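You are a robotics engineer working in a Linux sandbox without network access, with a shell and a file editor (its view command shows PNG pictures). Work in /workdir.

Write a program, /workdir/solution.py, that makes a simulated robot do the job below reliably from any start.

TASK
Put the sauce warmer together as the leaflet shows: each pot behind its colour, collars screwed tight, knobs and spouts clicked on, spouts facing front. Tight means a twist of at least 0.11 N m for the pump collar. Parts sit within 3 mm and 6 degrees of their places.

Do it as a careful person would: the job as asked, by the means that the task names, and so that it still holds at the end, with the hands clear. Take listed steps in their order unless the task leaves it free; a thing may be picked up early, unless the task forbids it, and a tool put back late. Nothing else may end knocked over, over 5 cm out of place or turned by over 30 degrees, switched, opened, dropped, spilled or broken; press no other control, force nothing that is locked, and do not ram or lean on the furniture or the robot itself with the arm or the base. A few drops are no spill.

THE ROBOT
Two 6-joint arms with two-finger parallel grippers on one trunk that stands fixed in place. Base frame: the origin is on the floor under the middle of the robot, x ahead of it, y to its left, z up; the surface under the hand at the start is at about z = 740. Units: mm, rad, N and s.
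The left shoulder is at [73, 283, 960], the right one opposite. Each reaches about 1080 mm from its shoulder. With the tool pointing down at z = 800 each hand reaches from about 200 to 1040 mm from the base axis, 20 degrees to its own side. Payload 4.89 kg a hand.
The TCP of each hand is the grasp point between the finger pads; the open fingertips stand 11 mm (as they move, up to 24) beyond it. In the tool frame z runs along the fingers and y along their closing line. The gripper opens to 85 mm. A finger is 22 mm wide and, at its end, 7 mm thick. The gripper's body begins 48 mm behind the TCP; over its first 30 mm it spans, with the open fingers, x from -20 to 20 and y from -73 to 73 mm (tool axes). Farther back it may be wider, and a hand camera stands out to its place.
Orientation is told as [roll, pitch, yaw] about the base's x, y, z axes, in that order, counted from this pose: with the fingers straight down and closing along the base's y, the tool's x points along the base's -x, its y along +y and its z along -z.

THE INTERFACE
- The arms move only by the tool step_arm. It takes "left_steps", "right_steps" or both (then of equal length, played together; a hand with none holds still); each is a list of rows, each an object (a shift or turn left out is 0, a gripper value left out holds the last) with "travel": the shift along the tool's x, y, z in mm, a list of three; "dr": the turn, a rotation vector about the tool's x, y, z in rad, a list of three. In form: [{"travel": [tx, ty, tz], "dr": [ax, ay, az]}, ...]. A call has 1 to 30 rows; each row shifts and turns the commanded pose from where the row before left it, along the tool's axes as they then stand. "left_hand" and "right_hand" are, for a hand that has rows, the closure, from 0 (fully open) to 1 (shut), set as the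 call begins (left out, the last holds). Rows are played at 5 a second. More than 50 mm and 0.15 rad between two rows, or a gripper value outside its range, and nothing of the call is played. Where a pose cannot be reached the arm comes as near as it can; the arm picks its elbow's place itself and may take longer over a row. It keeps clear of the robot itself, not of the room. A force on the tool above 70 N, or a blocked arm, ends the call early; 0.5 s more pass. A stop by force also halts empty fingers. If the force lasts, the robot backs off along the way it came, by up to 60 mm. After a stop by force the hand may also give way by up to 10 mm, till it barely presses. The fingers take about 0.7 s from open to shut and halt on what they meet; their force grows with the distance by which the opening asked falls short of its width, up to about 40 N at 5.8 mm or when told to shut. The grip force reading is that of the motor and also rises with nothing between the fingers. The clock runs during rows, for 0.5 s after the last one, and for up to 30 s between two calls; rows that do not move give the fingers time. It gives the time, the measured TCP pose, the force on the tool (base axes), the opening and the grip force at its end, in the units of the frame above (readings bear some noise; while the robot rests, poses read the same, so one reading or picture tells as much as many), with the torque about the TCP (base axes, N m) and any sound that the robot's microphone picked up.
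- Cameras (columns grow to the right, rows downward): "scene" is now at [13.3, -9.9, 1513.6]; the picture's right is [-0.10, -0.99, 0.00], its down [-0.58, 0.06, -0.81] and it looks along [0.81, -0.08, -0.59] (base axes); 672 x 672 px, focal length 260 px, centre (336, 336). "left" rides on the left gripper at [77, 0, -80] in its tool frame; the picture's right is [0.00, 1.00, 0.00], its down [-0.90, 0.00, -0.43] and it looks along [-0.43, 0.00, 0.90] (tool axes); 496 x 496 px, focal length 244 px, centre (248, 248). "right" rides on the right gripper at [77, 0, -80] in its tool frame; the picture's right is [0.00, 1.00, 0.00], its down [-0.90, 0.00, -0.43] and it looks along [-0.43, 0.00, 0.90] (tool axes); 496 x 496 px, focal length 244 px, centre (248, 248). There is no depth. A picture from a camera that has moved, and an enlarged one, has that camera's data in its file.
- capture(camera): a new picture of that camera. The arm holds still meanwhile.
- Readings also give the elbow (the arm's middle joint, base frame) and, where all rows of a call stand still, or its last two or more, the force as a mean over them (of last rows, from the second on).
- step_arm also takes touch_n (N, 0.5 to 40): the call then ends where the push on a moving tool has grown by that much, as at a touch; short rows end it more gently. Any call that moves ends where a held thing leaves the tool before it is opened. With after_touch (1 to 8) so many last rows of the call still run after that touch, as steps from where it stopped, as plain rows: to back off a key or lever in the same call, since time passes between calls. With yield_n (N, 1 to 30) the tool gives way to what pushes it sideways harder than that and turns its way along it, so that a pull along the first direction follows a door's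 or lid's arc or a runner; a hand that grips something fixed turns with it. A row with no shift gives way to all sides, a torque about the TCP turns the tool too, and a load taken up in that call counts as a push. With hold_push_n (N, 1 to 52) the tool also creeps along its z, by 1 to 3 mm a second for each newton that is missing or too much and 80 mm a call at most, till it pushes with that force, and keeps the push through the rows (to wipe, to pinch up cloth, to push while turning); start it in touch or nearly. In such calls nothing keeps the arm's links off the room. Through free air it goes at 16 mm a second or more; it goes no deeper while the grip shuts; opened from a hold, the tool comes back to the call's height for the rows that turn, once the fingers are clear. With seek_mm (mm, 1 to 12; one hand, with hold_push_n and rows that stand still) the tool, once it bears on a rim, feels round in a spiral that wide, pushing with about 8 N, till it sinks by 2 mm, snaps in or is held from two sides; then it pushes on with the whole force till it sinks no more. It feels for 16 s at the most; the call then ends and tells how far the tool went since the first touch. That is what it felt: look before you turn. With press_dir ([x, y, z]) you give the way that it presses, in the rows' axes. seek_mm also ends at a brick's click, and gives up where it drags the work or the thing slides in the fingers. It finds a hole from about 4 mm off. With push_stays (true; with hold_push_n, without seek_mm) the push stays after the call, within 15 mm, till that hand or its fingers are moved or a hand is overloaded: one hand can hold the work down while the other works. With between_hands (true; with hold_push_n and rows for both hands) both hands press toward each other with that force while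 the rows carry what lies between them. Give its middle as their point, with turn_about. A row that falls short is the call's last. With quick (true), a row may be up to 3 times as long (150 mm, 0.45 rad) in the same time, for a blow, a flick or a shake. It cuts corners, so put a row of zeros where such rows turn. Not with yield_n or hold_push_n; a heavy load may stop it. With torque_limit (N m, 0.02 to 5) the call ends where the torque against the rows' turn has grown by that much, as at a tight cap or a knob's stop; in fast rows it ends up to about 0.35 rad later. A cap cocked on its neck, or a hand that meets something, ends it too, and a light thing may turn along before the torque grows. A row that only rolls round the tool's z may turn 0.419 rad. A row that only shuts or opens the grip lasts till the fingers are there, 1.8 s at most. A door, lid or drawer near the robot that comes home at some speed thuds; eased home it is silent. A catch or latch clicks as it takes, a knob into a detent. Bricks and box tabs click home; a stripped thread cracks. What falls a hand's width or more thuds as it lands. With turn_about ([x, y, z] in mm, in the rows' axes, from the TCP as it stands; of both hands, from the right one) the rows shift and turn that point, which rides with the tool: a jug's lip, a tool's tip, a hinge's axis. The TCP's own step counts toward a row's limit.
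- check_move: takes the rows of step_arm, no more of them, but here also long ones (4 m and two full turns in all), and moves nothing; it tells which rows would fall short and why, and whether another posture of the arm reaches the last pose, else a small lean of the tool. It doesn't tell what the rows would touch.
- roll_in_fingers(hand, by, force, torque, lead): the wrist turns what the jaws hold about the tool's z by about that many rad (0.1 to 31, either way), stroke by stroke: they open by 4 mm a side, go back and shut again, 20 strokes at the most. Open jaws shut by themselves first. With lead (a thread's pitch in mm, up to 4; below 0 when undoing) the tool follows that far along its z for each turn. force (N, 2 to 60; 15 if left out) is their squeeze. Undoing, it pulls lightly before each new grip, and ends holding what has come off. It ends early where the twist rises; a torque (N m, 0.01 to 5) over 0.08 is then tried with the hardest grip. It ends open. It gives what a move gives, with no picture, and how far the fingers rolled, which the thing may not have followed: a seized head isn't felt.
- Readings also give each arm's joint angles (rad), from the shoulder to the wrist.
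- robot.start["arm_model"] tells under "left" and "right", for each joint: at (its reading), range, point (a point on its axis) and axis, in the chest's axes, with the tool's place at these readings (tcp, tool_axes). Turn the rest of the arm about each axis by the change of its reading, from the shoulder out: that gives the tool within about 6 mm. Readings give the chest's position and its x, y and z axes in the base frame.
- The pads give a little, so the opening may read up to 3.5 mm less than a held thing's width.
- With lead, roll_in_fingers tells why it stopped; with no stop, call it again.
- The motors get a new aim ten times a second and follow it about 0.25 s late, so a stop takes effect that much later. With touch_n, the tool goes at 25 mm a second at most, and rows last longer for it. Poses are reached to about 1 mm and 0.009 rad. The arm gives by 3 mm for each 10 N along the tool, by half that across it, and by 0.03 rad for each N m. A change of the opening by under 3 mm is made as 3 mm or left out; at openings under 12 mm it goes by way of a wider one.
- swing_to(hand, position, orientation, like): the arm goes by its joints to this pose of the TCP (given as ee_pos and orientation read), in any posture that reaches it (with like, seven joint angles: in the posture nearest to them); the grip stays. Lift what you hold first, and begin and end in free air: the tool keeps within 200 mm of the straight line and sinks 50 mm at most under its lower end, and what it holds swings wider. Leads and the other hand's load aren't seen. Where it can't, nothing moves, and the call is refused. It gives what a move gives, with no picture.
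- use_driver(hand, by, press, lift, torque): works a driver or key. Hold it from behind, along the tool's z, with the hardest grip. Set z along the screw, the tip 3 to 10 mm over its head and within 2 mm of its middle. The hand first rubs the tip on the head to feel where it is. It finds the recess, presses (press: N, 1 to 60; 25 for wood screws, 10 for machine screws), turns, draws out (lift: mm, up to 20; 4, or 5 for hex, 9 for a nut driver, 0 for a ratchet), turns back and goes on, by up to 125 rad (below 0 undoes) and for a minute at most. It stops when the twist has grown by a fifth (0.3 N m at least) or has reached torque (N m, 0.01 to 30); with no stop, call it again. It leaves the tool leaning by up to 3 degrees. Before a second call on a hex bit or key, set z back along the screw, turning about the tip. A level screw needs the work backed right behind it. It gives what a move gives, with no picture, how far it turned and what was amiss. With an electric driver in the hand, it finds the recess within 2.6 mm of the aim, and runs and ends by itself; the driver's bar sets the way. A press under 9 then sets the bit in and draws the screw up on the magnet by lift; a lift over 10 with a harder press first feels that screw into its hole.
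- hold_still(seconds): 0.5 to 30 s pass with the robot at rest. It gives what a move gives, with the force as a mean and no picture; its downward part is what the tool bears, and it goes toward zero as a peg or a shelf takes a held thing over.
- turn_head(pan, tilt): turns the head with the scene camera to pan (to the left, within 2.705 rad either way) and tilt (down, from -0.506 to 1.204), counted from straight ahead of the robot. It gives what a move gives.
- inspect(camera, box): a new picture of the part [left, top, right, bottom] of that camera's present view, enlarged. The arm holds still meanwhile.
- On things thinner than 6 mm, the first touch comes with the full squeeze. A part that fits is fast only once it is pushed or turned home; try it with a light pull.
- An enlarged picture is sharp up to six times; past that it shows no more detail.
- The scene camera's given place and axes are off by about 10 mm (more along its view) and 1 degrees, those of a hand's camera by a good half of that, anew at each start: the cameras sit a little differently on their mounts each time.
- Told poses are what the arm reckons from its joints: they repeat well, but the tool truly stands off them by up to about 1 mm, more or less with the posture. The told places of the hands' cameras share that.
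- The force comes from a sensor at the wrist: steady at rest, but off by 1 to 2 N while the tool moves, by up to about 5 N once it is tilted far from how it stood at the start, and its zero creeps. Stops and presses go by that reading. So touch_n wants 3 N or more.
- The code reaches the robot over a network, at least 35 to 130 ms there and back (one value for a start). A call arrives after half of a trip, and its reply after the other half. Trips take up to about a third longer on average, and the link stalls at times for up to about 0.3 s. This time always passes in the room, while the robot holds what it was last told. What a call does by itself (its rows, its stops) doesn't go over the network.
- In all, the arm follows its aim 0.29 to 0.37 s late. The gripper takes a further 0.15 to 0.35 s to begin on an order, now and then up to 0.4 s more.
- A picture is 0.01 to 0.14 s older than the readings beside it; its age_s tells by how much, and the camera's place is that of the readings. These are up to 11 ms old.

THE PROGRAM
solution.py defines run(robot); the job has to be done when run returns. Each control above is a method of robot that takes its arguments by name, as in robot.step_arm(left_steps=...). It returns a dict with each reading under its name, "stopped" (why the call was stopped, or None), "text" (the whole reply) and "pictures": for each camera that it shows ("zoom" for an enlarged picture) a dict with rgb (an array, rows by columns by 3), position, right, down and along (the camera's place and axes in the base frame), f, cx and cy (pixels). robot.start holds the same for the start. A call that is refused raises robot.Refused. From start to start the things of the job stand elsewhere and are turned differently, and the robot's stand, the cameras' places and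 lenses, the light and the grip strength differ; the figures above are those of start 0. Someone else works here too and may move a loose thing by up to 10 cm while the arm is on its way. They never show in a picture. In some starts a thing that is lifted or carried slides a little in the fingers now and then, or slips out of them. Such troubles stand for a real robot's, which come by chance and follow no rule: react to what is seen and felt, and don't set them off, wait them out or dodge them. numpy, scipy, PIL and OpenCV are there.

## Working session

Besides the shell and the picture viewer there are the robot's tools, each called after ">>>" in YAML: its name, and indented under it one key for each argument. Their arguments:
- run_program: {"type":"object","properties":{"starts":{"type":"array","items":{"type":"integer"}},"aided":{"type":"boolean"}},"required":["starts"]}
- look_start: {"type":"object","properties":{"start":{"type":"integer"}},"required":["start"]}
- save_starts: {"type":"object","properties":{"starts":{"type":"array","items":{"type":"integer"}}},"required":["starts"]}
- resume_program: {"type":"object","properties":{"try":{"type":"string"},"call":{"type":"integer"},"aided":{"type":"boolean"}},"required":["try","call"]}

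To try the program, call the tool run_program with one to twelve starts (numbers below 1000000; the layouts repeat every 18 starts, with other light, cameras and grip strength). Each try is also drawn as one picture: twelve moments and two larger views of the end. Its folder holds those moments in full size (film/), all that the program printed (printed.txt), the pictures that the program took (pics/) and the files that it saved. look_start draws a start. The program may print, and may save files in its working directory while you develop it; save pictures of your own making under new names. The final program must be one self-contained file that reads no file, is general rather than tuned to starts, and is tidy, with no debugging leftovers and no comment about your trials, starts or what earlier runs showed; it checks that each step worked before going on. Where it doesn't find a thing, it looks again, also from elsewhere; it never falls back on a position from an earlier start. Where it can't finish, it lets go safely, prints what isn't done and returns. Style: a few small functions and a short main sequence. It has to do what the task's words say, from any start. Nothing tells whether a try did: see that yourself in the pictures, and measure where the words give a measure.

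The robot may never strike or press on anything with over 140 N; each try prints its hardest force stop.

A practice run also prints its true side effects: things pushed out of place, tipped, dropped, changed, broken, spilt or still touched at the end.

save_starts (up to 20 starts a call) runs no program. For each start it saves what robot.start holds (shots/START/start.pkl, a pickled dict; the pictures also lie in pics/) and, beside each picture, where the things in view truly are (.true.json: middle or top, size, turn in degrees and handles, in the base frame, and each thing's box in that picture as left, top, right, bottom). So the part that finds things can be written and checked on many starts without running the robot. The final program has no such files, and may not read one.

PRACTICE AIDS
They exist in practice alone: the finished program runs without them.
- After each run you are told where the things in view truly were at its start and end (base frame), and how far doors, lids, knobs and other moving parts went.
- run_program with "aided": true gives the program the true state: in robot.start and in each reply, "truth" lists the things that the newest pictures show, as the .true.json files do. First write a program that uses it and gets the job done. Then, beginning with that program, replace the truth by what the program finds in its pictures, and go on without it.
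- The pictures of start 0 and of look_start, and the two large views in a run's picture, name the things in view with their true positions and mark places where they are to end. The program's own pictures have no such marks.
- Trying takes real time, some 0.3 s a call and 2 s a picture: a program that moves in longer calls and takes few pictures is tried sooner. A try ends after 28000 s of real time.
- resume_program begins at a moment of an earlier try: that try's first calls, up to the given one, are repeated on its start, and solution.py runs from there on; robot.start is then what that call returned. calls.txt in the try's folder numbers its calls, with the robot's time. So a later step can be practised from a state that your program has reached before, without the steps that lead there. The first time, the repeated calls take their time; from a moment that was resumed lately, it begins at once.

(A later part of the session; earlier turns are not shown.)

View /workdir/dev/m.png

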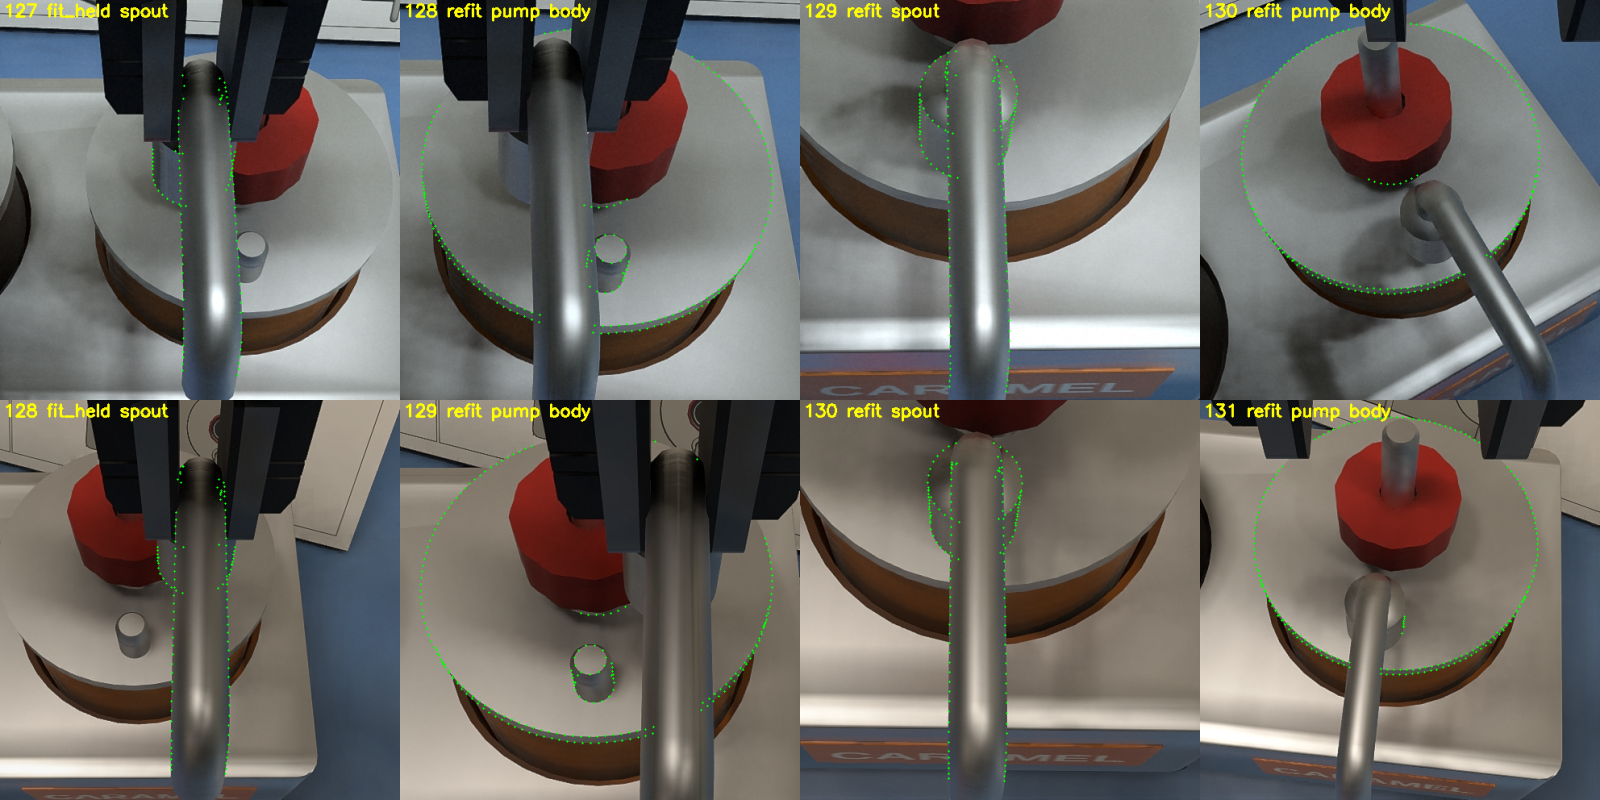

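```bash
cd /workdir; ls; wc -l src/*.py; cat dev/build.sh; cat src/g_work.py
```

```text
dev
pics
runs
shots
solution.py
src
start0
   88 src/a_head.py
  152 src/b_shapes.py
  276 src/c_vision.py
  132 src/d_arm.py
  221 src/e_plan.py
  342 src/f_survey.py
  387 src/g_work.py
 1598 total
#!/bin/bash
cd /workdir; if [ "$1" = final ]; then cat src/[a-z]_*.py > solution.py; else cat src/[a-z]_*.py dev/debug.py $1 > solution.py; fi; python3 -c "import ast;ast.parse(open('solution.py').read())" && wc -l solution.py


# ---------------------------------------------------------------- fetching the parts

def confirm(bench, view, part):
    """Brings the part's pose up to date; a loose one that the picture does not show is forgotten."""
    if not refit([view], part):
        if part not in bench.seated:
            bench.forget(part)
        raise Trouble(f"the {part.shape.name} is not where it was")


def see_nipple(bench, body):
    """Finds out which way the pump body is turned."""
    view = bench.look(bench.visit(body.middle + 30 * UP, 200), body)
    confirm(bench, view, body)
    body.pose = orient(view, body.pose)
    confirm(bench, view, body)


def fit_held(views, arm):
    """The quality and pose of the best fit to the held part, which may have slid or swung between the pads."""
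    fits = []
    for slide, swing in product((0, 4, 8, 13), (0, 0.12, -0.12, 0.25, -0.25)):
        if len(views) > 1 or not fits:
            guess = raised(arm.pose @ frame((-15 * swing, 0, 0), (0, swing, 0)) @ arm.hold, -slide)
            fits.append(fit(views, arm.held.shape, guess, (2, 2, 3, 0.04, 0.04, 0.08), 2.5))
    return max(fits, key=lambda hit: first(hit) - 0.004 * np.linalg.norm(hit[1][:3, 3] - arm.held.place))


def see_held(bench, arm, doubt=False):
    """Measures how the part lies in the fingers; in doubt the other hand looks too. Gives the cameras used."""
    part, cameras = arm.held, [arm]
    views = [bench.look(arm, part, margin=12)]
    quality, pose = fit_held(views, arm)
    if doubt or quality < 0.75 or apart(pose, part.pose) > 2:
        cameras.append(bench.flank(arm))
        quality, pose = fit_held(views + [bench.look(cameras[1], part, margin=15)], arm)
    if quality < 0.8 * GOOD:
        raise Trouble(f"the {part.shape.name} is not as it should be in the fingers")
    part.pose = pose
    arm.take(part)
    return cameras


def pick_up(bench, plan):
    arm, part = plan.arm, plan.part
    fingertips = apply(part.pose @ plan.grasp, [(x, 0, fingertip(plan.step.width)) for x in (-11, 11)])
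    clear = (part.cloud @ plan.way).max() - (fingertips @ plan.way).min() + 14
    arm.grip(plan.step.gape)
    bench.travel(arm, raised(shifted(part.pose @ plan.grasp, clear * plan.way), 60))
    for _ in range(2):
        confirm(bench, bench.look(arm, part, margin=20), part)
        arm.go(shifted(part.pose @ plan.grasp, clear * plan.way), stride=25)
    if arm.feel(part.pose @ plan.grasp) and arm.pose[2, 3] > (part.pose @ plan.grasp)[2, 3] + 2.5:
        bench.forget(part)
        raise Trouble(f"the fingers met something beside the {part.shape.name}")
    arm.plan = plan
    arm.take(part)
    arm.grip(0)
    arm.check_grip()
    arm.go(raised(arm.pose, 30), stride=12)


def rests(bench, part):
    """Free poses for a part, each with its drawback: standing (a spout in a block's hole), or else on its side."""
    def distance(pose):
        return max(apart(pose, frame(arm.shoulder)) for arm in bench.arms)

    others = bench.besides(part)
    relief = Relief(others, int(np.abs(part.shape.cloud[:, :2]).max()) + 25)
    free = [(-distance(place), place) for place in bench.places if relief.headroom(place[None, :3, 3]) > -1]
    stands = [place @ frame(turn=yaw * UP) for _, place in distinct(free, 60)[:8] for yaw in ANY[::2]]
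    empty = [block for block in bench.loose(BLOCK) if sum(apart(block.pose, other.pose) < 20 for other in others) == 1]
    holes = [(z / 8 + abs(wrap(yaw)) / 4, block.pose @ upright(0, 0, z, yaw))
             for block, z, yaw in product(empty, (9, 19, 23, 27, 31), ANY) if abs(np.sin(yaw)) < 0.8]
    poses = holes if part.shape is SPOUT else [(0, pose) for pose in stands]
    lean, toward = lean_of(part.pose), np.arctan2(part.pose[1, 2], part.pose[0, 2])
    for yaw in toward + np.array(ANY[::3 if lean > 2.95 else 24]):
        tipped = part.shape.lying(frame(turn=(np.pi / 2 - lean) * np.array([-np.sin(yaw), np.cos(yaw), 0])) @ part.pose)
        poses += [(np.random.uniform(6, 7) + 4 * abs(pose[0, 2]), pose)
                  for pose in (stand @ tipped for stand in stands)]
    return [(drawback + max(0, distance(pose) - 880) / 50, pose) for drawback, pose in poses]


def set_down(bench, arm):
    """Leaves the held part in a free place, and looks how it has come to rest."""
    part, plan = arm.held, replace(arm.plan, grasp=inv(arm.hold))
    rest = plan_rest(plan, Room(bench.besides(part), ()), rests(bench, part))[1]
    if rest is None:
        raise Trouble(f"there is no place for the {part.shape.name}")
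    bench.travel(arm, arm.carrying(raised(rest, 40)))
    with suppress(Trouble):
        see_held(bench, arm)
    bench.park(but=arm)
    holders = [block for block in bench.loose(BLOCK) if apart(block.pose, rest) < 1]
    for block in holders:
        refit([bench.look(arm, block)], block)
        rest[:2, 3] = block.place[:2]
    arm.go(arm.carrying(raised(rest, 12)), stride=12)
    arm.feel(arm.carrying(raised(rest, -3)), 3)
    arm.release(plan.step.gape)
    arm.go(raised(arm.pose, 50) if plan.step is STEPS[part.shape] else arm.pose @ frame((0, 0, -45)), stride=15)
    part.pose, part.well = rest, None
    bench.forget(part)
    see_around(bench, part.shape, part.middle)


def nudge(bench, part):
    """Pushes a part that no hand can take a little way, and looks how it then lies."""
    try:
        arm, start, end = plan_nudge(bench.arms, bench.things, part)
        arm.grip(0)
        bench.travel(arm, raised(start, 50))
    finally:
        bench.forget(part)
    if not arm.feel(start):
        arm.feel(end)
    arm.go(raised(arm.pose, 50), stride=15)
    see_around(bench, part.shape, part.middle + (end - start)[:3, 3] / 2)


def unlikeness(bench, pot, well):
    """How far the pot's colour is from that of the well's label."""
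    label = apply(bench.housing.pose, [(-69, well.y + y, z) for y in (-30, 0, 30) for z in (35, 57)])
    rim = apply(pot.pose, circle(43, 100))
    view = bench.head.look(np.vstack([label, rim]))
    return np.square(colour_at(view, label) - colour_at(view, rim)).sum()


def choose(bench, step, well):
    """Plans which loose part goes into this well, leaving a fitting one for the other."""
    wells = [well] + [other for other in bench.wells if other is not well and step.shape not in other.parts]
    if len(bench.loose(step.shape)) < (len(wells) if step.shape is POT else 1):
        raise Trouble(f"a {step.shape.name} is nowhere to be seen")

    def transfer(part, into):
        goal = raised(entry(into, step), -step.depth)
        return plan_transfer(bench.arms, bench.things, part, goal, into.parts.values())

    def cost(plans):
        if step.shape is POT and len(wells) > 1:
            bench.park()
            return sum(unlikeness(bench, plan.part, into) for plan, into in zip(plans, wells))
        return sum(min(plan.cost, 100) for plan in plans)

    return min((list(map(transfer, parts, wells)) for parts in permutations(bench.loose(step.shape))), key=cost)[0]


def fetch(bench, step, well):
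    """Takes a part for this well; one that cannot be brought there as it lies is first set down elsewhere."""
    for _ in range(4):
        plan = choose(bench, step, well)
        if step.shape is BODY and lean_of(plan.part.pose) < 0.6:
            see_nipple(bench, plan.part)
            plan = choose(bench, step, well)
        if np.isfinite(plan.cost):
            return pick_up(bench, plan)
        rescue = plan_rescue(bench.arms, Room(bench.besides(plan.part), ()), plan.part, rests(bench, plan.part))
        if rescue:
            pick_up(bench, rescue)
            set_down(bench, rescue.arm)
        else:
            nudge(bench, plan.part)
    raise Trouble(f"no hand can bring the {step.shape.name} to its place")


# ---------------------------------------------------------------- fitting the parts

def see_pump(bench, cameras, well, *shapes):
    """Brings these parts of the well up to date."""
    parts = [well.parts[shape] for shape in shapes]
    views = [bench.look(camera, *parts) for camera in cameras + [bench.head] * (HOUSING in shapes)]
    for part in parts:
        if not refit(views, part):
            raise Trouble(f"the {well.name} {part.shape.name} is not where it should be")


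def line_up(bench, arm, well, doubt):
    """Holds the part over its place, and gives the pose in which it meets it."""
    step, spin = arm.plan.step, frame(turn=arm.plan.spin * UP)
    aside = frame((0, 18 * arm.sign * (step.shape is SPOUT), HOVER))    # the spout would hide the nipple
    bench.travel(arm, arm.carrying(entry(well, step) @ aside @ spin))
    cameras = see_held(bench, arm, doubt)
    see_pump(bench, cameras, well, *{PLUNGER: (BODY, PLUNGER)}.get(step.into, (step.into,)))
    return entry(well, step) @ spin


def lower(arm, start, end):
    """Brings the held part down from start to end, and tells whether it got there."""
    part, step = arm.held, arm.plan.step
    arm.go(arm.carrying(raised(start, 12)), stride=12)
    arm.go(arm.carrying(raised(start, 5)), stride=12)
    arm.heard = ""
    arm.feel(arm.carrying(raised(end, -2 * bool(step.push))))
    arm.check_grip()
    if start[2, 3] - part.place[2] < 4 and step.shape in (SPOUT, KNOB):
        arm.seek()
        arm.check_grip()
    if start[2, 3] - part.place[2] > 4 and step.push:
        arm.press(step.push, part.place[2] - end[2, 3])
    part.clicked = "snap" in arm.heard
    return part.clicked or (step.shape is not SPOUT and part.place[2] - end[2, 3] < 2.5)


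def put_in(bench, arm, well):
    """Puts the held part in its place. A miss is tried again nearer and farther, which a picture shows least well."""
    part, step = arm.held, arm.plan.step
    part.well = well
    for misses, offset in enumerate((0, 0, -2, 2)):
        start = line_up(bench, arm, well, doubt=misses > 0)
        start = shifted(start, offset * unit((start - arm.camera)[:3, 3] * (1, 1, 0)))
        end = raised(start, -step.depth)
        if step.shape is COLLAR:
            end[:2, 3] += (well.parts[BODY].place - entry(well, step)[:3, 3])[:2]
        if lower(arm, start, end):
            break
        arm.go(arm.carrying(raised(start, HOVER)), stride=10)
    else:
        raise Trouble(f"the {step.shape.name} does not go in")
    arm.release(step.gape)
    part.pose = raised(end, -step.sinks)
    well.parts[step.shape] = part
    arm.go(raised(arm.pose, 60), stride=20)
    if step.shape is not SPRING and not refit([bench.look(arm, part)], part):
        bench.forget(well.parts.pop(step.shape))
        raise Trouble(f"the {step.shape.name} is not seen in its place")


def press_knob(bench, well):
    """Presses the knob home with the shut fingers."""
    knob, room = well.parts[KNOB], Room(bench.things, well.parts.values())
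    over = knob.place + 45 * UP
    poses = [(arm, tool_pose(over, arm.heading(over), tilt, 0) @ frame((-min(9, 60 * tilt), 0, 0)))
             for arm, tilt in product(bench.arms, TILTS)]
    arm, pose = min(poses, key=lambda pair: room.cost(*pair, hand_shape(0, 1), 40))
    arm.grip(0)
    bench.travel(arm, pose)
    arm.heard = ""
    arm.press(32, 22)
    knob.clicked = "snap" in arm.heard
    arm.go(raised(arm.pose, 50), stride=15)
    if not knob.clicked:
        raise Trouble("the knob does not click")


def lay_hold(bench, well, arm, part, grasp):
    """Closes the fingers on a seated part."""
    step = STEPS[part.shape]
    arm.grip(step.gape)
    bench.travel(arm, raised(part.pose @ grasp, 45))
    see_pump(bench, [arm], well, *{BODY, part.shape})
    if arm.feel(upright(*part.place, yaw_of(part.pose)) @ grasp):
        raise Trouble(f"the fingers met something beside the {part.shape.name}")
    arm.grip(0)
    if abs(arm.opening - step.width) > 3:
        raise Trouble(f"the fingers do not hold the {part.shape.name}")


def stroke(bench, well, shape, low, by, pace=0.14, push=0, limit=0.3):
    """Turns a seated part by up to this angle, the fingertips low mm over the pump's foot; gives the twist met."""
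    part, step, body = well.parts[shape], STEPS[shape], well.parts[BODY]
    part.pose = upright(*part.place, yaw_of(part.pose))
    low += body.place[2] - part.place[2]
    arm, grasp, angle = plan_stroke(bench.arms, bench.things, well.parts.values(), part, low, by)
    lay_hold(bench, well, arm, part, grasp)
    up, before, options = arm.pose[2, :3], facing(arm.pose), {}
    if push:
        options = {"hold_push_n": push, "press_dir": (-up).tolist()}
        arm.play([{}] * 3, **options)
    count, rest = int(np.ceil(abs(angle) / pace)), arm.twist
    pivot = apply(inv(arm.pose), np.r_[part.place[:2], arm.pose[2, 3]])
    rows = [{"dr": (up * angle / count).tolist()}] * count
    stopped = arm.play(rows, turn_about=pivot.tolist(), torque_limit=limit, **options)
    angle, twist = facing(arm.pose) - before, limit if stopped else abs(arm.twist - rest)
    arm.release(step.gape)
    if push:
        part.pose[2, 3] = max(part.place[2] + angle / np.pi, body.place[2] + 110)
    else:
        body.pose = spun(body.pose, body.place, angle)
    arm.go(raised(arm.pose, 50), stride=20)
    return twist


def face_front(bench, well, shape, low):
    """Turns the pump, held by this part, until its nipple faces the front."""
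    for _ in range(8):
        see_nipple(bench, well.parts[BODY])
        off = wrap(yaw_of(bench.housing.pose) - yaw_of(well.parts[BODY].pose))
        if abs(off) < 0.03:
            return
        stroke(bench, well, shape, low, off)
    raise Trouble("the pump does not turn to the front")


def tighten(bench, well):
    """Runs the collar down, then turns it tight while the push keeps the pump from turning along."""
    collar, body = well.parts[COLLAR], well.parts[BODY]
    for _ in range(18):
        if (stroke(bench, well, COLLAR, 117, -5, push=8, limit=0.085) >= 0.085
                and stroke(bench, well, COLLAR, 112, -0.6, 0.03, push=17, limit=0.23) > 0.16
                and collar.place[2] - body.place[2] < 113):
            return
    raise Trouble("the collar does not get tight")


def aim_spout(bench, well):
    """Checks the pump's top, and moves the spout until it and the nipple under it face the front."""
    spout, body = well.parts[SPOUT], well.parts[BODY]
    for _ in range(4):
        see_pump(bench, [bench.visit(spout.place, 230)], well, BODY, SPOUT, *{KNOB} & set(well.parts))
        front = upright(*body.place[:2], spout.place[2], yaw_of(bench.housing.pose)) @ frame((NIPPLE, 0, 0))
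        if apart(front, spout.pose) < 2 and abs(wrap(yaw_of(front) - yaw_of(spout.pose))) < 0.06:
            return
        plan = plan_transfer(bench.arms, bench.things, spout, front, well.parts.values())
        if np.isinf(plan.cost):
            break
        lay_hold(bench, well, plan.arm, spout, plan.grasp)
        plan.arm.move(front @ inv(upright(*spout.place, yaw_of(spout.pose))) @ plan.arm.pose, stride=1)
        spout.pose = front
        plan.arm.release(plan.step.gape)
        plan.arm.go(raised(plan.arm.pose, 50), stride=20)
    raise Trouble("the spout does not turn to the front")


def install(bench, step, well):
    if step.shape not in well.parts:
        if not bench.carrier:
            fetch(bench, step, well)
        put_in(bench, bench.carrier, well)
    if step.shape is BODY:
        face_front(bench, well, BODY, 101.5)
    if step.shape is COLLAR:
        tighten(bench, well)
        face_front(bench, well, COLLAR, 112)
    if step.shape is KNOB and not well.parts[KNOB].clicked:
        press_knob(bench, well)
    if SPOUT in well.parts:
        aim_spout(bench, well)


# ---------------------------------------------------------------- the job

def back_off(bench):
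    """Takes the hands off the work."""
    for arm in bench.arms:
        try:
            arm.check_grip()
        except Trouble:
            bench.forget(arm.held)
            arm.held = None
        if apart(arm.pose, arm.home) > 20:
            if not arm.held:
                arm.release(max(arm.opening, min(arm.opening + 16, 54)))
            arm.move(raised(arm.pose, 40), stride=12)


def persist(bench, name, action, *details):
    """Does the action. After a trouble it looks at everything and starts anew, every other time with a new grip."""
    for tries in range(8):
        try:
            if tries:
                back_off(bench)
            if tries and action is not survey:
                review(bench)
            if bench.carrier and (tries % 2 == 0 or bench.carrier.plan.spin is None):
                set_down(bench, bench.carrier)
            return action(bench, *details)
        except Trouble as trouble:
            print(f"Trouble with {name}: {trouble}.")
    raise Trouble(f"Not done: {name} and all that follows.")


def run(robot):
    bench = Bench(robot)
    try:
        persist(bench, "the first look round", survey)
        for step, well in product(STEPS.values(), bench.wells):
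            persist(bench, f"the {well.name} {step.shape.name}", install, step, well)
    except Trouble as trouble:
        print(trouble)
        with suppress(Trouble):
            back_off(bench)
            if bench.carrier:
                set_down(bench, bench.carrier)
    with suppress(Trouble):
        bench.park()
```

```bash
cd /workdir; cat src/a_head.py src/d_arm.py; cat /sys/fs/cgroup/memory.events 2>/dev/null; cat /sys/fs/cgroup/memory.max 2>/dev/null; free -m; dmesg 2>/dev/null | tail -5
```

```text
"""Puts the sauce warmer together: pots, pump bodies, springs, plungers, collars, spouts, knobs."""
from contextlib import suppress
from dataclasses import dataclass, field, replace
from functools import cached_property, lru_cache, partial
from itertools import combinations_with_replacement, permutations, product

import cv2
import numpy as np
from scipy.spatial.distance import cdist
from scipy.spatial.transform import Rotation

TABLE = 740.0
CRUISE = TABLE + 135    # whatever travels stays above this
HOVER = 35              # a part waits so far above its place while the hand looks
SURE = 0.38             # least sureness for a thing found by a search
GOOD = 0.55             # least share of an outline that has to lie on edges
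UP = np.array([0.0, 0.0, 1.0])


class Trouble(Exception):
    """A step did not work."""


# ---------------------------------------------------------------- poses (4 x 4 matrices)

def frame(position=(0, 0, 0), turn=(0, 0, 0)):
    pose = np.eye(4)
    pose[:3, :3] = Rotation.from_rotvec(turn).as_matrix()
    pose[:3, 3] = position
    return pose


def upright(x, y, z=TABLE, yaw=0.0):
    return frame((x, y, z), (0, 0, yaw))


def apply(pose, points):
    return np.asarray(points, float) @ pose[:3, :3].T + pose[:3, 3]


def inv(pose):
    return np.linalg.inv(pose)


def shifted(pose, by):
    return frame(by) @ pose


def attitude(pose):
    return shifted(pose, -pose[:3, 3])


def raised(pose, by):
    return shifted(pose, by * UP)


def spun(pose, centre, angle):
    """The pose turned about the vertical through centre."""
    return upright(*centre[:2], 0, angle) @ upright(-centre[0], -centre[1], 0) @ pose


def yaw_of(pose):
    return np.arctan2(pose[1, 0] - pose[0, 1], pose[0, 0] + pose[1, 1])


def lean_of(pose):
    return np.arccos(np.clip(pose[2, 2], -1, 1))


def turn_of(pose):
    return Rotation.from_matrix(pose[:3, :3]).as_rotvec()


def apart(a, b):
    """Distance on the level between two poses."""
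    return np.hypot(*(a[:2, 3] - b[:2, 3]))


def wrap(angle):
    return (angle + np.pi) % (2 * np.pi) - np.pi


def first(pair):
    return pair[0]


def unit(v):
    return v / np.maximum(np.linalg.norm(v, axis=-1, keepdims=True), 1e-9)


# ---------------------------------------------------------------- the arms

def tool_pose(tips, yaw, tilt, width):
    """The tool with its fingertips at tips, closing on the level and leaning forward by tilt."""
    return frame(tips, yaw * UP) @ frame(turn=(0, np.pi - tilt, 0)) @ frame((0, 0, -fingertip(width)))


def facing(pose):
    """The tool's yaw."""
    return np.arctan2(-pose[0, 1], pose[1, 1])


def between(start, end, stride):
    """Poses from start (left out) to end; the tool turns by way of facing forward."""
    swing = facing(end) - facing(start)
    swing = swing if abs(wrap(swing)) > 0.5 else wrap(swing)
    rest = turn_of(inv(start) @ upright(0, 0, 0, -swing) @ end)
    shift = end[:3, 3] - start[:3, 3]
    count = int(max(np.linalg.norm(shift) / stride, (abs(swing) + np.linalg.norm(rest)) / 0.14)) + 1
    return [shifted(spun(start @ frame(turn=rest * s), start[:3, 3], swing * s), shift * s)
            for s in np.arange(1, count + 1) / count]


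class Arm(Camera):
    def __init__(self, robot, side):
        super().__init__(robot, side, robot.start["pictures"][side])
        self.sign = 1 if side == "left" else -1
        self.shoulder = np.array([60, 420 * self.sign, 960])
        self.home = tool_pose((380, 600 * self.sign, 1030), 0, 0, 0)
        self.held, self.hold, self.plan, self.heard = None, None, None, ""
        self.bias = np.zeros(3)    # where the tool truly is, from where the arm reckons it
        self.note(robot.start)
        self.mount = inv(self.pose) @ told_camera(self.picture)

    def note(self, reply):
        turn = Rotation.from_euler("xyz", reply[self.name + "_orientation"]).as_rotvec()
        self.pose = frame(reply[self.name + "_ee_pos"] + self.bias, turn) @ frame(turn=(0, np.pi, 0))
        self.opening = int(reply[self.name + "_opening"])
        self.push, self.twist = reply[self.name + "_contact_force"][2], reply[self.name + "_moment"][2]
        self.heard += reply["text"]
        if self.held:
            self.held.pose = self.pose @ self.hold

    @property
    def camera(self):
        return self.pose @ self.mount

    @property
    def fingers(self):
        return Thing(hand_shape(self.opening, self.opening + 1, False), self.pose)

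    def heading(self, point):
        return np.arctan2(*(point - self.shoulder)[1::-1])

    def slack(self, pose):
        """By how many mm the arm could still stretch at this tool pose; below 0 it is out of reach."""
        along = pose[:3, 2]
        wrist = pose[:3, 3] - 242 * along - self.shoulder
        plane = np.arctan2(wrist[1], wrist[0]) + self.sign * np.arcsin(min(1, 134 / np.hypot(*wrist[:2])))
        ahead = np.array([np.cos(plane), np.sin(plane), 0])
        link = unit(np.cross(along, np.cross(UP, ahead)))
        roll = np.arctan2(np.cross(link, pose[:3, 0]) @ along, -link @ pose[:3, 0])
        if abs(roll) > 2.85 or abs(facing(pose)) > 2.85:
            return -1
        return 806 - np.hypot((wrist - 100 * link) @ ahead, wrist[2] - 100 * link[2])

    def play(self, rows, **options):
        """Plays the rows and tells whether they were stopped."""
        for row in range(0, len(rows), 30):
            try:
                reply = self.robot.step_arm(**{self.name + "_steps": rows[row:row + 30]}, **options)
            except self.robot.Refused as refusal:
                raise Trouble(f"a move was refused ({refusal})") from None
            self.note(reply)
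            if reply["stopped"]:
                return True
        return False

    def move(self, *goals, stride=40, **options):
        """Goes straight from goal to goal and tells whether it was stopped."""
        rows, at = [], self.pose
        for goal in goals:
            for pose in between(at, goal, stride):
                step = inv(at) @ pose
                rows.append({"travel": step[:3, 3].round(1).tolist(), "dr": turn_of(step).tolist()})
                at = at @ frame(rows[-1]["travel"], rows[-1]["dr"])
        return self.play(rows + [{}], **options)

    def go(self, *goals, stride=40):
        """Moves through free air."""
        stopped, miss = self.move(*goals, stride=stride), inv(self.pose) @ goals[-1]
        self.check_grip()
        if stopped or np.linalg.norm(miss[:3, 3]) > 12 or np.linalg.norm(turn_of(miss)) > 0.06:
            raise Trouble("the arm did not get where it was sent")

    def feel(self, goal, force=4):
        """Moves slowly until the goal or a touch, and tells whether it touched."""
        return self.move(goal, stride=3, touch_n=force)

    def press(self, force, way=0.0):
        """Pushes down until the force is reached; way is how far the work may sink meanwhile."""
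        self.move(raised(self.pose, -way - 0.65 * force), stride=1.5, touch_n=force)

    def seek(self):
        """Feels round for the opening on whose rim the held part bears."""
        self.play([{}] * 3, hold_push_n=8, seek_mm=4, press_dir=(-self.pose[2, :3]).tolist())

    def ease(self):
        """Takes the push off."""
        if self.push > 3:
            self.move(raised(self.pose, 0.5 * self.push), stride=4)

    def grip(self, width):
        self.play([{}], **{self.name + "_hand": float(np.clip(1 - width / 85, 0, 1))})

    def take(self, thing):
        self.held, self.hold = thing, inv(self.pose) @ thing.pose

    def check_grip(self):
        if self.held and not -3.5 < self.opening - self.plan.step.width < 9:
            raise Trouble(f"the fingers do not hold the {self.held.shape.name}")

    def release(self, width):
        self.ease()
        self.held = None
        self.grip(width)

    def carrying(self, pose):
        """The tool pose that brings the held thing to this pose."""
        return pose @ inv(self.hold)
               total        used        free      shared  buff/cache   available
Mem:            3984         396        3409          13         435        3588
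Swap:              0           0           0
```

```bash
cd /workdir; cat src/b_shapes.py src/e_plan.py
```

```text
# ---------------------------------------------------------------- shapes (mm, foot at the origin, front toward -x)

@dataclass(eq=False)
class Shape:
    """Solids, which hide and obstruct, and the edges that show in a picture."""
    name: str
    middle: tuple = (0, 0, 0)
    step: float = 2.0                            # spacing of the points on its edges
    yaws: tuple = (0,)                           # turns under which it is looked for
    drums: list = field(default_factory=list)    # x, y, radius, low, high
    boxes: list = field(default_factory=list)    # low corner, high corner
    lines: list = field(default_factory=list)    # sharp edges
    tubes: list = field(default_factory=list)    # axis, radius
    grain: list = field(default_factory=list)    # edges that are only roughly in place

    def drum(self, radius, low, high, x=0.0, bevel=0.0):
        self.drums.append((x, 0, radius - bevel, low, high))
        self.tubes.append(([(x, 0, low), (x, 0, high - bevel)], radius))
        return self.edges(circle(radius, low, x), circle(radius - bevel, high, x))

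    def edges(self, *lines):
        self.lines += lines
        return self

    @cached_property
    def solids(self):
        """Points on the surface of each solid."""
        drums = [np.vstack([circle(radius, z, x, y)[::4] for z in spaced(low, high, 12)])
                 for x, y, radius, low, high in self.drums]
        return drums + [np.array([p for p in product(*map(spaced, low, high)) if np.isclose(p, [low, high]).any()])
                        for low, high in self.boxes]

    @cached_property
    def cloud(self):
        return np.vstack(self.solids)

    @lru_cache
    def sampled(self, step, rough):
        """Points and directions along the edges, and along the axes of the tubes."""
        axes = [resample(line, step)[0] for line, _ in self.tubes]
        return ([resample(line, step) for line in self.lines + self.grain * rough],
                [(line, unit(np.gradient(line, axis=0))) for line in axes])

    @cached_property
    def attitudes(self):
        """All the ways in which it may lie."""
        turns = [(yaw, lean, roll) for lean in ANY[:13] for roll in (ANY[::2] if self is SPOUT else (0,))
                 for yaw in np.linspace(0, 2 * np.pi, int(24 * np.sin(lean)) + 1, endpoint=False)]
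        return [self.lying(frame(turn=turn)) for turn in Rotation.from_euler("ZYZ", turns).as_rotvec()]

    def lying(self, pose):
        """The pose's attitude, with the shape's middle over the origin and its lowest point at its level."""
        cloud = apply(pose, self.cloud)
        return shifted(pose, -np.r_[cloud.mean(0)[:2], cloud[:, 2].min()])


def spaced(low, high, most=8):
    return np.linspace(low, high, min(int(np.ceil((high - low) / most)), 14) + 1)


def circle(radius, z, x=0.0, y=0.0, arc=(0, 2 * np.pi)):
    angles = np.linspace(*arc, 145)
    return np.c_[x + radius * np.cos(angles), y + radius * np.sin(angles), np.full(145, z)]


def helix(radius, turns, heights):
    at = np.arange(0, turns[-1], 1 / 24)
    return np.c_[radius * np.cos(2 * np.pi * at), radius * np.sin(2 * np.pi * at), np.interp(at, turns, heights)]


def panel(low, high):
    """The rectangle that spans y between two opposite corners."""
    return [low, (low[0], high[1], low[2]), high, (high[0], low[1], high[2]), low]


def resample(line, step):
    """Evenly spaced points on a line of points, and the line's direction at each."""
    line = np.asarray(line, float)
    legs = np.diff(line, axis=0)
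    ends = np.r_[0, np.cumsum(np.linalg.norm(legs, axis=1))]
    count = max(2, int(ends[-1] / step))
    at = (np.arange(count) + 0.5) * ends[-1] / count
    leg = np.searchsorted(ends, at) - 1
    tangents = unit(legs[leg])
    return line[leg] + (at - ends[leg])[:, None] * tangents, tangents


WELLS, PEGS, NIPPLE = (60.0, -60.0), (52.0, -52.0), -34.0
ASKEW, ANY = tuple(np.linspace(-0.56, 0.56, 15)), tuple(np.arange(24) * np.pi / 12)
HOUSING = Shape("housing", (0, 0, 60), 3, ASKEW, boxes=[((-68.6, -124, 0), (68, 124, 76.7))]).edges(
    *(line for y in WELLS for line in (circle(48.15, 80, y=y), circle(46, 76.7, y=y, arc=(-1.3, 1.3)),
                                       panel((-68.7, y - 44.9, 30.2), (-68.7, y + 44.9, 61.3)))))
POT = Shape("pot", (0, 0, 90), 3, drums=[(0, 0, 43, 0, 100)], tubes=[([(0, 0, 10), (0, 0, 100)], 44.9)]).edges(
    circle(44.9, 100), circle(41.55, 100), circle(42.5, 0))
BODY = Shape("pump body", (0, 0, 105), 2, drums=[(0, 0, 40, 86, 94)],
             tubes=[([(NIPPLE, 0, 20), (NIPPLE, 0, 86)], 4)]).edges(circle(11.3, 122))
BODY.drum(24, 0, 4).drum(14, 4, 86).drum(48, 94, 99).drum(14, 99, 122, bevel=1).drum(5, 99, 114, NIPPLE, 1.2)
OUTLET = Shape("outlet", step=1.5, drums=list(BODY.drums)).drum(5, 99, 114, NIPPLE, 1.2)
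SPRING = Shape("spring", (0, 0, 55), 2.5, grain=[circle(9.5, z) for z in range(7, 66, 6)]).drum(9.4, 0.8, 69.2)
SPRING.edges(circle(7.9, 69.2))
COILS = Shape("coils", (0, 0, 55), 2.5, drums=[(0, 0, 8, 0, 66)],
              tubes=[(helix(8.6, (0, 1, 12, 13), (0.8, 2.4, 67.6, 69.2)), 0.85)])
PLUNGER = Shape("plunger", (0, 0, 65), 1.5).drum(9.85, 0, 28).drum(5, 28, 85, bevel=1.2)
COLLAR = Shape("collar", (0, 0, 10), 1.5).drum(19.1, 0, 16).edges(circle(15.6, 0), *[circle(5.45, 16)] * 2)
PIPE = [(0, 0, 24), (0, 0, 28), (-2.5, 0, 33.7), (-8, 0, 36), (-46, 0, 36), (-52, 0, 33.5), (-55.5, 0, 25)]
SPOUT = Shape("spout", (0, 0, 15), 1.5, boxes=[((-52, -3, 33), (0, 3, 39))], tubes=[(PIPE, 4.4)]).drum(8.95, 0, 20)
KNOB = Shape("knob", (0, 0, 16), 1.5, drums=[(0, 0, 11, 23, 25.3)]).drum(10.85, 0, 14).drum(17, 14, 23)
KNOB.edges(circle(6.7, 0))
BLOCK = Shape("draining block", (0, 0, 24), 3, ASKEW,
              boxes=[((-22, -75, 0), (22, 75, 24))] + [((-22, y - 4, 24), (-16, y + 4, 55)) for y in PEGS],
              drums=[(0, y, 4.5, 24, 36) for y in PEGS]).edges(
    panel((-22.1, -75.1, 24), (22.1, 75.1, 24)), circle(10.75, 24), [(-22, -75, 1), (-22, 75, 1)])
SHEET = Shape("sheet", (75, 0, 130), 8, ASKEW[3:12]).edges(panel((0, -210, 1), (149, 210, 264)))
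LEAFLET = Shape("leaflet", boxes=[((15 * i, -210, 0), (200, 210, 26.5 * (i + 1))) for i in range(10)])


def fingertip(width):
    """How far the fingertips stand beyond the TCP at this opening."""
    return np.sqrt(57.15 ** 2 - (width / 2 - 5.5) ** 2) - 32.8


@lru_cache
def hand_shape(least, most, whole=True):
    """The hand, or its fingers alone, in the tool frame, with the room taken between two openings."""
    body = [((-20, -73, -90), (20, 73, -48)), ((58, -35, -130), (100, 35, -82)), ((-55, -40, -240), (40, 40, -88))]
    boxes, end = body if whole else [], fingertip(least)
    for half, thick, back, front in ((11, 7, end - 6, end), (11, 14, end - 40, end - 6), (18, 26, -48, end - 40)):
        near, far = least / 2, most / 2 + thick
        boxes += [((-half, near, back), (half, far, front)), ((-half, -far, back), (half, -near, front))]
    return Shape("hand", boxes=boxes)


@dataclass(eq=False)
class Thing:
    shape: Shape
    pose: np.ndarray
    well: object = None    # for which it is meant
    clicked: bool = False

    @property
    def cloud(self):
        return apply(self.pose, self.shape.cloud)

    @property
    def place(self):
        return self.pose[:3, 3]

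    @property
    def middle(self):
        return self.cloud.mean(0)


# ---------------------------------------------------------------- planning

class Relief:
    """The heights of the things on the table, each widened by a margin."""
    CORNER, SIZE = np.array([100, -1000]), (2000, 1300)

    def __init__(self, things, margin, above=0.0):
        self.heights = np.full(self.SIZE, TABLE + above, np.float32)
        solids = [apply(thing.pose, solid) for thing in things for solid in thing.shape.solids]
        for solid in sorted(solids, key=lambda points: points[:, 2].max()):
            hull, top = cv2.convexHull(np.round(solid[:, :2] - self.CORNER).astype(np.int32)), solid[:, 2].max() + above
            cv2.fillConvexPoly(self.heights, hull, top)
            cv2.polylines(self.heights, [hull], True, top, 2 * margin)

    def headroom(self, points):
        x, y = np.round(points[:, :2] - self.CORNER).astype(int).clip(0, np.array(self.SIZE[::-1]) - 1).T
        return points[:, 2] - self.heights[y, x]


class Room:
    """Judges tool poses among these things; the hand has to come near those that are close."""

    def __init__(self, things, close):
        self.tight = Relief(things, 2, 1)
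        self.wide = Relief([thing for thing in things if thing not in close], 16)

    def cost(self, arm, pose, hand, rise):
        """What speaks against this pose and the rise from it; infinite if it cannot be taken."""
        tilt = np.pi - lean_of(pose)
        if tilt > 1.25:
            return np.inf
        points, slack = apply(pose, hand.cloud), min(arm.slack(pose), arm.slack(raised(pose, rise)))
        if slack < 0 or self.tight.headroom(points).min() < 0:
            return np.inf
        crowding = np.sqrt(np.mean(self.wide.headroom(points) < 10))
        sideways = abs(wrap(facing(pose) - arm.heading(pose[:3, 3])))
        return 4 * crowding + max(0, 1 - slack / 30) + 0.12 * sideways + 0.5 * tilt


def clash(step, grasp, way=UP):
    """Whether the hand, coming to this grasp against the way, would run into the part (all in the part's frame)."""
    hand, tool = hand_shape(step.width + 2, step.gape + 4), shifted(grasp, -1.5 * way)
    return (hidden(step.shape, 1e4 * way, apply(tool, hand.cloud)).any()
            or hidden(hand, apply(inv(tool), -1e4 * way), apply(inv(tool), step.shape.cloud)).any())


def route(arm, goal, things):
    """Poses that lead up, over all things and down to the goal."""
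    relief = Relief([thing for thing in things if thing is not arm.held], 25)
    cloud = hand_shape(arm.opening, arm.opening).cloud
    if arm.held:
        cloud = np.vstack([cloud, apply(arm.hold, arm.held.shape.cloud)])
    line = [arm.pose] + between(arm.pose, goal, 38)
    ways = []
    for bow in (0, 50, 100, 160):
        way = [shifted(pose, (-bow * np.sin(np.pi * i / (len(line) - 1)), 0, 0)) for i, pose in enumerate(line)]
        need = np.array([pose[2, 3] + max(18 - relief.headroom(points).min(), CRUISE - points[:, 2].min())
                         for pose in way for points in [apply(pose, cloud)]])
        level = np.minimum(np.maximum.accumulate(need), np.maximum.accumulate(need[::-1])[::-1])
        level = np.maximum(level, np.linspace(max(level[0], arm.pose[2, 3]), max(level[-1], goal[2, 3]), len(way)))
        way = [raised(pose, z - pose[2, 3]) for pose, z in zip(way, level)]
        ways.append((min(-8, *map(arm.slack, way[1:])), way))
    slack, way = max(ways, key=first)
    if slack < -25:
        raise Trouble("there is no clear way for the arm")
    return [way[0], *way, way[-1], goal]


@dataclass
class Step:
    """How one kind of part is held and where it goes."""
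    shape: Shape
    width: float         # between the pads
    gape: float          # opening before and after
    low: float           # lowest point of the fingers above the part's foot
    into: Shape          # the part that takes it
    mouth: tuple         # where they first meet, on that part
    depth: float         # how far the hand then brings it down
    push: float          # N
    sinks: float = 0.0   # how much further it drops when let go
    aside: float = 0.0   # of the grip from the part's axis

    def grasp(self, yaw, tilt, side=1):
        """The tool pose in the part's frame."""
        tips = (10 * np.tan(tilt) * bool(self.aside), side * self.aside, self.low + 11 * np.sin(tilt))
        return upright(0, 0, 0, yaw) @ tool_pose(tips, 0, tilt, self.width)


STEPS = {step.shape: step for step in (
    Step(POT, 4, 28, 75, HOUSING, (0, 0, 80), 68, 10, aside=43),
    Step(BODY, 28, 42, 101.5, POT, (0, 0, 100), 94, 14),
    Step(SPRING, 19, 40, 52, BODY, (0, 0, 122), 49, 0, sinks=69),
    Step(PLUNGER, 10, 34, 58, BODY, (0, 0, 122), 48, 5),
    Step(COLLAR, 38, 54, 3, PLUNGER, (0, 0, 85), 43, 6),
    Step(SPOUT, 9, 28, 24.5, BODY, (NIPPLE, 0, 114), 15, 32),
    Step(KNOB, 34, 52, 6, PLUNGER, (0, 0, 85), 12, 25))}
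TILTS = (0, 0.12, 0.25, 0.38, 0.5, 0.62, 0.75)


@dataclass
class Plan:
    cost: float
    arm: Arm
    part: Thing
    step: Step
    grasp: np.ndarray    # the tool in the part's frame
    way: np.ndarray      # from where the hand comes
    spin: float = None   # by how much the part arrives turned from its goal; None if it is only to be set down


def plan_transfer(arms, things, part, goal, close):
    """The best way to bring a part that stands more or less upright to the goal."""
    step, others = STEPS[part.shape], [thing for thing in things if thing is not part]
    there, here = Room(others, close), Room(others, ())
    rise = max(step.depth + HOVER, CRUISE - goal[2, 3])
    opened, opening = hand_shape(step.gape, step.gape), hand_shape(step.width, step.gape)
    yaws = np.array((0, np.pi) if part.shape is SPOUT else ANY)
    spins = wrap(yaws - yaws[:, None])
    turning = {BODY: 2 + abs(spins), SPOUT: np.inf}.get(part.shape, 0.03 * abs(spins))
    plans = []
    for arm, tilt, side in product(arms, TILTS, (1, -1)[:1 + bool(step.aside)]):
        grasps = [step.grasp(yaw, tilt, side) for yaw in yaws]
        picks = [np.inf if lean_of(part.pose) > 0.6 or (part.shape is BODY and clash(step, grasp))
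                 else here.cost(arm, part.pose @ grasp, opened, CRUISE - part.place[2]) for grasp in grasps]
        puts = [there.cost(arm, goal @ grasp, opening, rise) for grasp in grasps]
        costs = np.add.outer(picks, puts) + np.where(abs(spins) < 0.01, 0, turning)
        pick, put = np.unravel_index(costs.argmin(), costs.shape)
        plans.append(Plan(costs[pick, put], arm, part, step, grasps[pick], part.pose[:3, 2], spins[pick, put]))
    return min(plans, key=lambda plan: plan.cost)


def lengthwise_grips(part):
    """The usual grips of a part, each with its flaw and the way from which the hand comes."""
    step = STEPS[part.shape]
    for yaw, tilt, side in product((0, np.pi) if part.shape is SPOUT else ANY, TILTS, (1, -1)[:1 + bool(step.aside)]):
        if part.shape is POT or lean_of(part.pose) < 0.6:
            yield 0, step, step.grasp(yaw, tilt, side), part.pose[:3, 2]


def crosswise_grips(part):
    """The same for grips across the round pieces of a part, however it lies."""
    for (line, radius), play in product((tube for tube in part.shape.tubes if 4 < tube[1] < 20), (20, 8)):
        step = replace(STEPS[part.shape], width=2 * radius, gape=2 * radius + play)
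        points, tangents = resample(line, 4.9)
        for point, along in zip(apply(part.pose, points), tangents @ part.pose[:3, :3].T):
            yaws = np.arctan2(along[1], along[0]) + np.array(ANY[::3 if abs(along[2]) > 0.98 else 12])
            for yaw, tilt, bite, side in product(yaws, np.arange(-1.2, 1.3, 0.15), (8, 5, 3), (1, -1)):
                pose = tool_pose(point, yaw, tilt, step.width) @ frame((side * (11 - bite), 0, bite))
                yield 4 / bite + 12 / play + np.linalg.norm(point - part.middle) / 60, step, inv(part.pose) @ pose, UP


def free_grips(arms, room, part):
    """Plans for taking the part in any way; chance has a small say, so that a grip that has failed is not kept to."""
    for flaw, step, grasp, way in (*lengthwise_grips(part), *crosswise_grips(part)):
        hand = hand_shape(step.gape, step.gape)
        for arm in arms:
            cost = room.cost(arm, part.pose @ grasp, hand, CRUISE - TABLE)
            if np.isfinite(cost) and (part.shape is POT or not clash(step, grasp, way @ part.pose[:3, :3])):
                yield Plan(cost + flaw + np.random.uniform(0, 0.2), arm, part, step, grasp, way)


def plan_rest(plan, room, rests):
    """The best of these (drawback, pose) pairs for setting the part down with the plan's grasp, with its cost."""
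    hand = hand_shape(plan.step.width, plan.step.gape)
    return min([(np.inf, None)] + [(drawback + room.cost(plan.arm, pose @ plan.grasp, hand, CRUISE - TABLE), pose)
                                   for drawback, pose in rests], key=first)


def plan_rescue(arms, room, part, rests):
    """The best grip for bringing a part to one of these rests, or None."""
    least, best = np.inf, None
    for plan in sorted(free_grips(arms, room, part), key=lambda plan: plan.cost):
        better = [rest for rest in rests if plan.cost + rest[0] < least]
        least, best = min((least, best), (plan.cost + plan_rest(plan, room, better)[0], plan), key=first)
    return best


def pushes(room, part):
    """Ways to push a part toward free room, each with its flaw and the point at which the fingertips begin."""
    for yaw, (line, radius) in product(ANY, part.shape.tubes):
        way = np.array([np.cos(yaw), np.sin(yaw), 0])
        swept = [part.cloud + far * way for far in (10, 20, 30)]
        flaw = 8 * np.mean(room.tight.headroom(np.vstack(swept)) < -5) + np.mean(room.wide.headroom(swept[-1]) < -5)
        flaw += max(0, (part.middle[0] - 850) / 100) * way[0]    # a far part should come nearer
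        points, tangents = resample(line, 8)
        for point, along in zip(apply(part.pose, points), tangents @ part.pose[:3, :3].T):
            yield flaw + abs(along @ way) + np.random.uniform(0, 0.3), point - (radius + 15) * way - 2 * UP, 45 * way


def plan_nudge(arms, things, part):
    """The arm, and the poses between which its shut fingers push a part that is hemmed in."""
    before, after, hand = Room(things, ()), Room(set(things) - {part}, ()), hand_shape(0, 1)
    for _, tips, way in sorted(pushes(after, part), key=first):
        poses = [tool_pose(tips + 11 * np.sin(tilt) * UP, yaw, tilt, 0) for yaw, tilt in product(ANY, TILTS[::2])]
        nudges = [(before.cost(arm, pose, hand, 100) + after.cost(arm, shifted(pose, way), hand, 100), arm, pose)
                  for arm, pose in product(arms, poses)]
        cost, arm, pose = min(nudges, key=first)
        if np.isfinite(cost):
            return arm, pose, shifted(pose, way)
    raise Trouble(f"no hand can get at the {part.shape.name}")


def plan_stroke(arms, things, close, part, low, by):
    """The arm, its grasp and the angle for turning a seated part as far toward by as one stroke can."""
    step = replace(STEPS[part.shape], low=low)
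    room = Room([thing for thing in things if thing is not part], close)
    hand, pace = hand_shape(step.gape, step.gape), 0.2 * np.sign(by)
    strokes = []
    for arm, tilt in product(arms, TILTS[:5]):
        grasps = [step.grasp(arm.heading(part.place) + pace * i - yaw_of(part.pose), tilt) for i in range(-13, 14)]
        costs = np.array([room.cost(arm, part.pose @ grasp, hand, 75) for grasp in grasps] + [np.inf])
        for i, grasp in enumerate(grasps):
            angle = min(abs(by), 0.2 * (np.isinf(costs[i:]).argmax() - 1))
            if angle > 0 and not (part.shape is BODY and clash(step, grasp)):
                cost = costs[i:i + int(angle / 0.2) + 1].mean() + 3 * tilt - 1.5 * np.log(angle)
                strokes.append((cost, arm, grasp, angle * np.sign(by)))
    if not strokes:
        raise Trouble(f"there is no room to turn the {part.shape.name}")
    return min(strokes, key=first)[1:]
```

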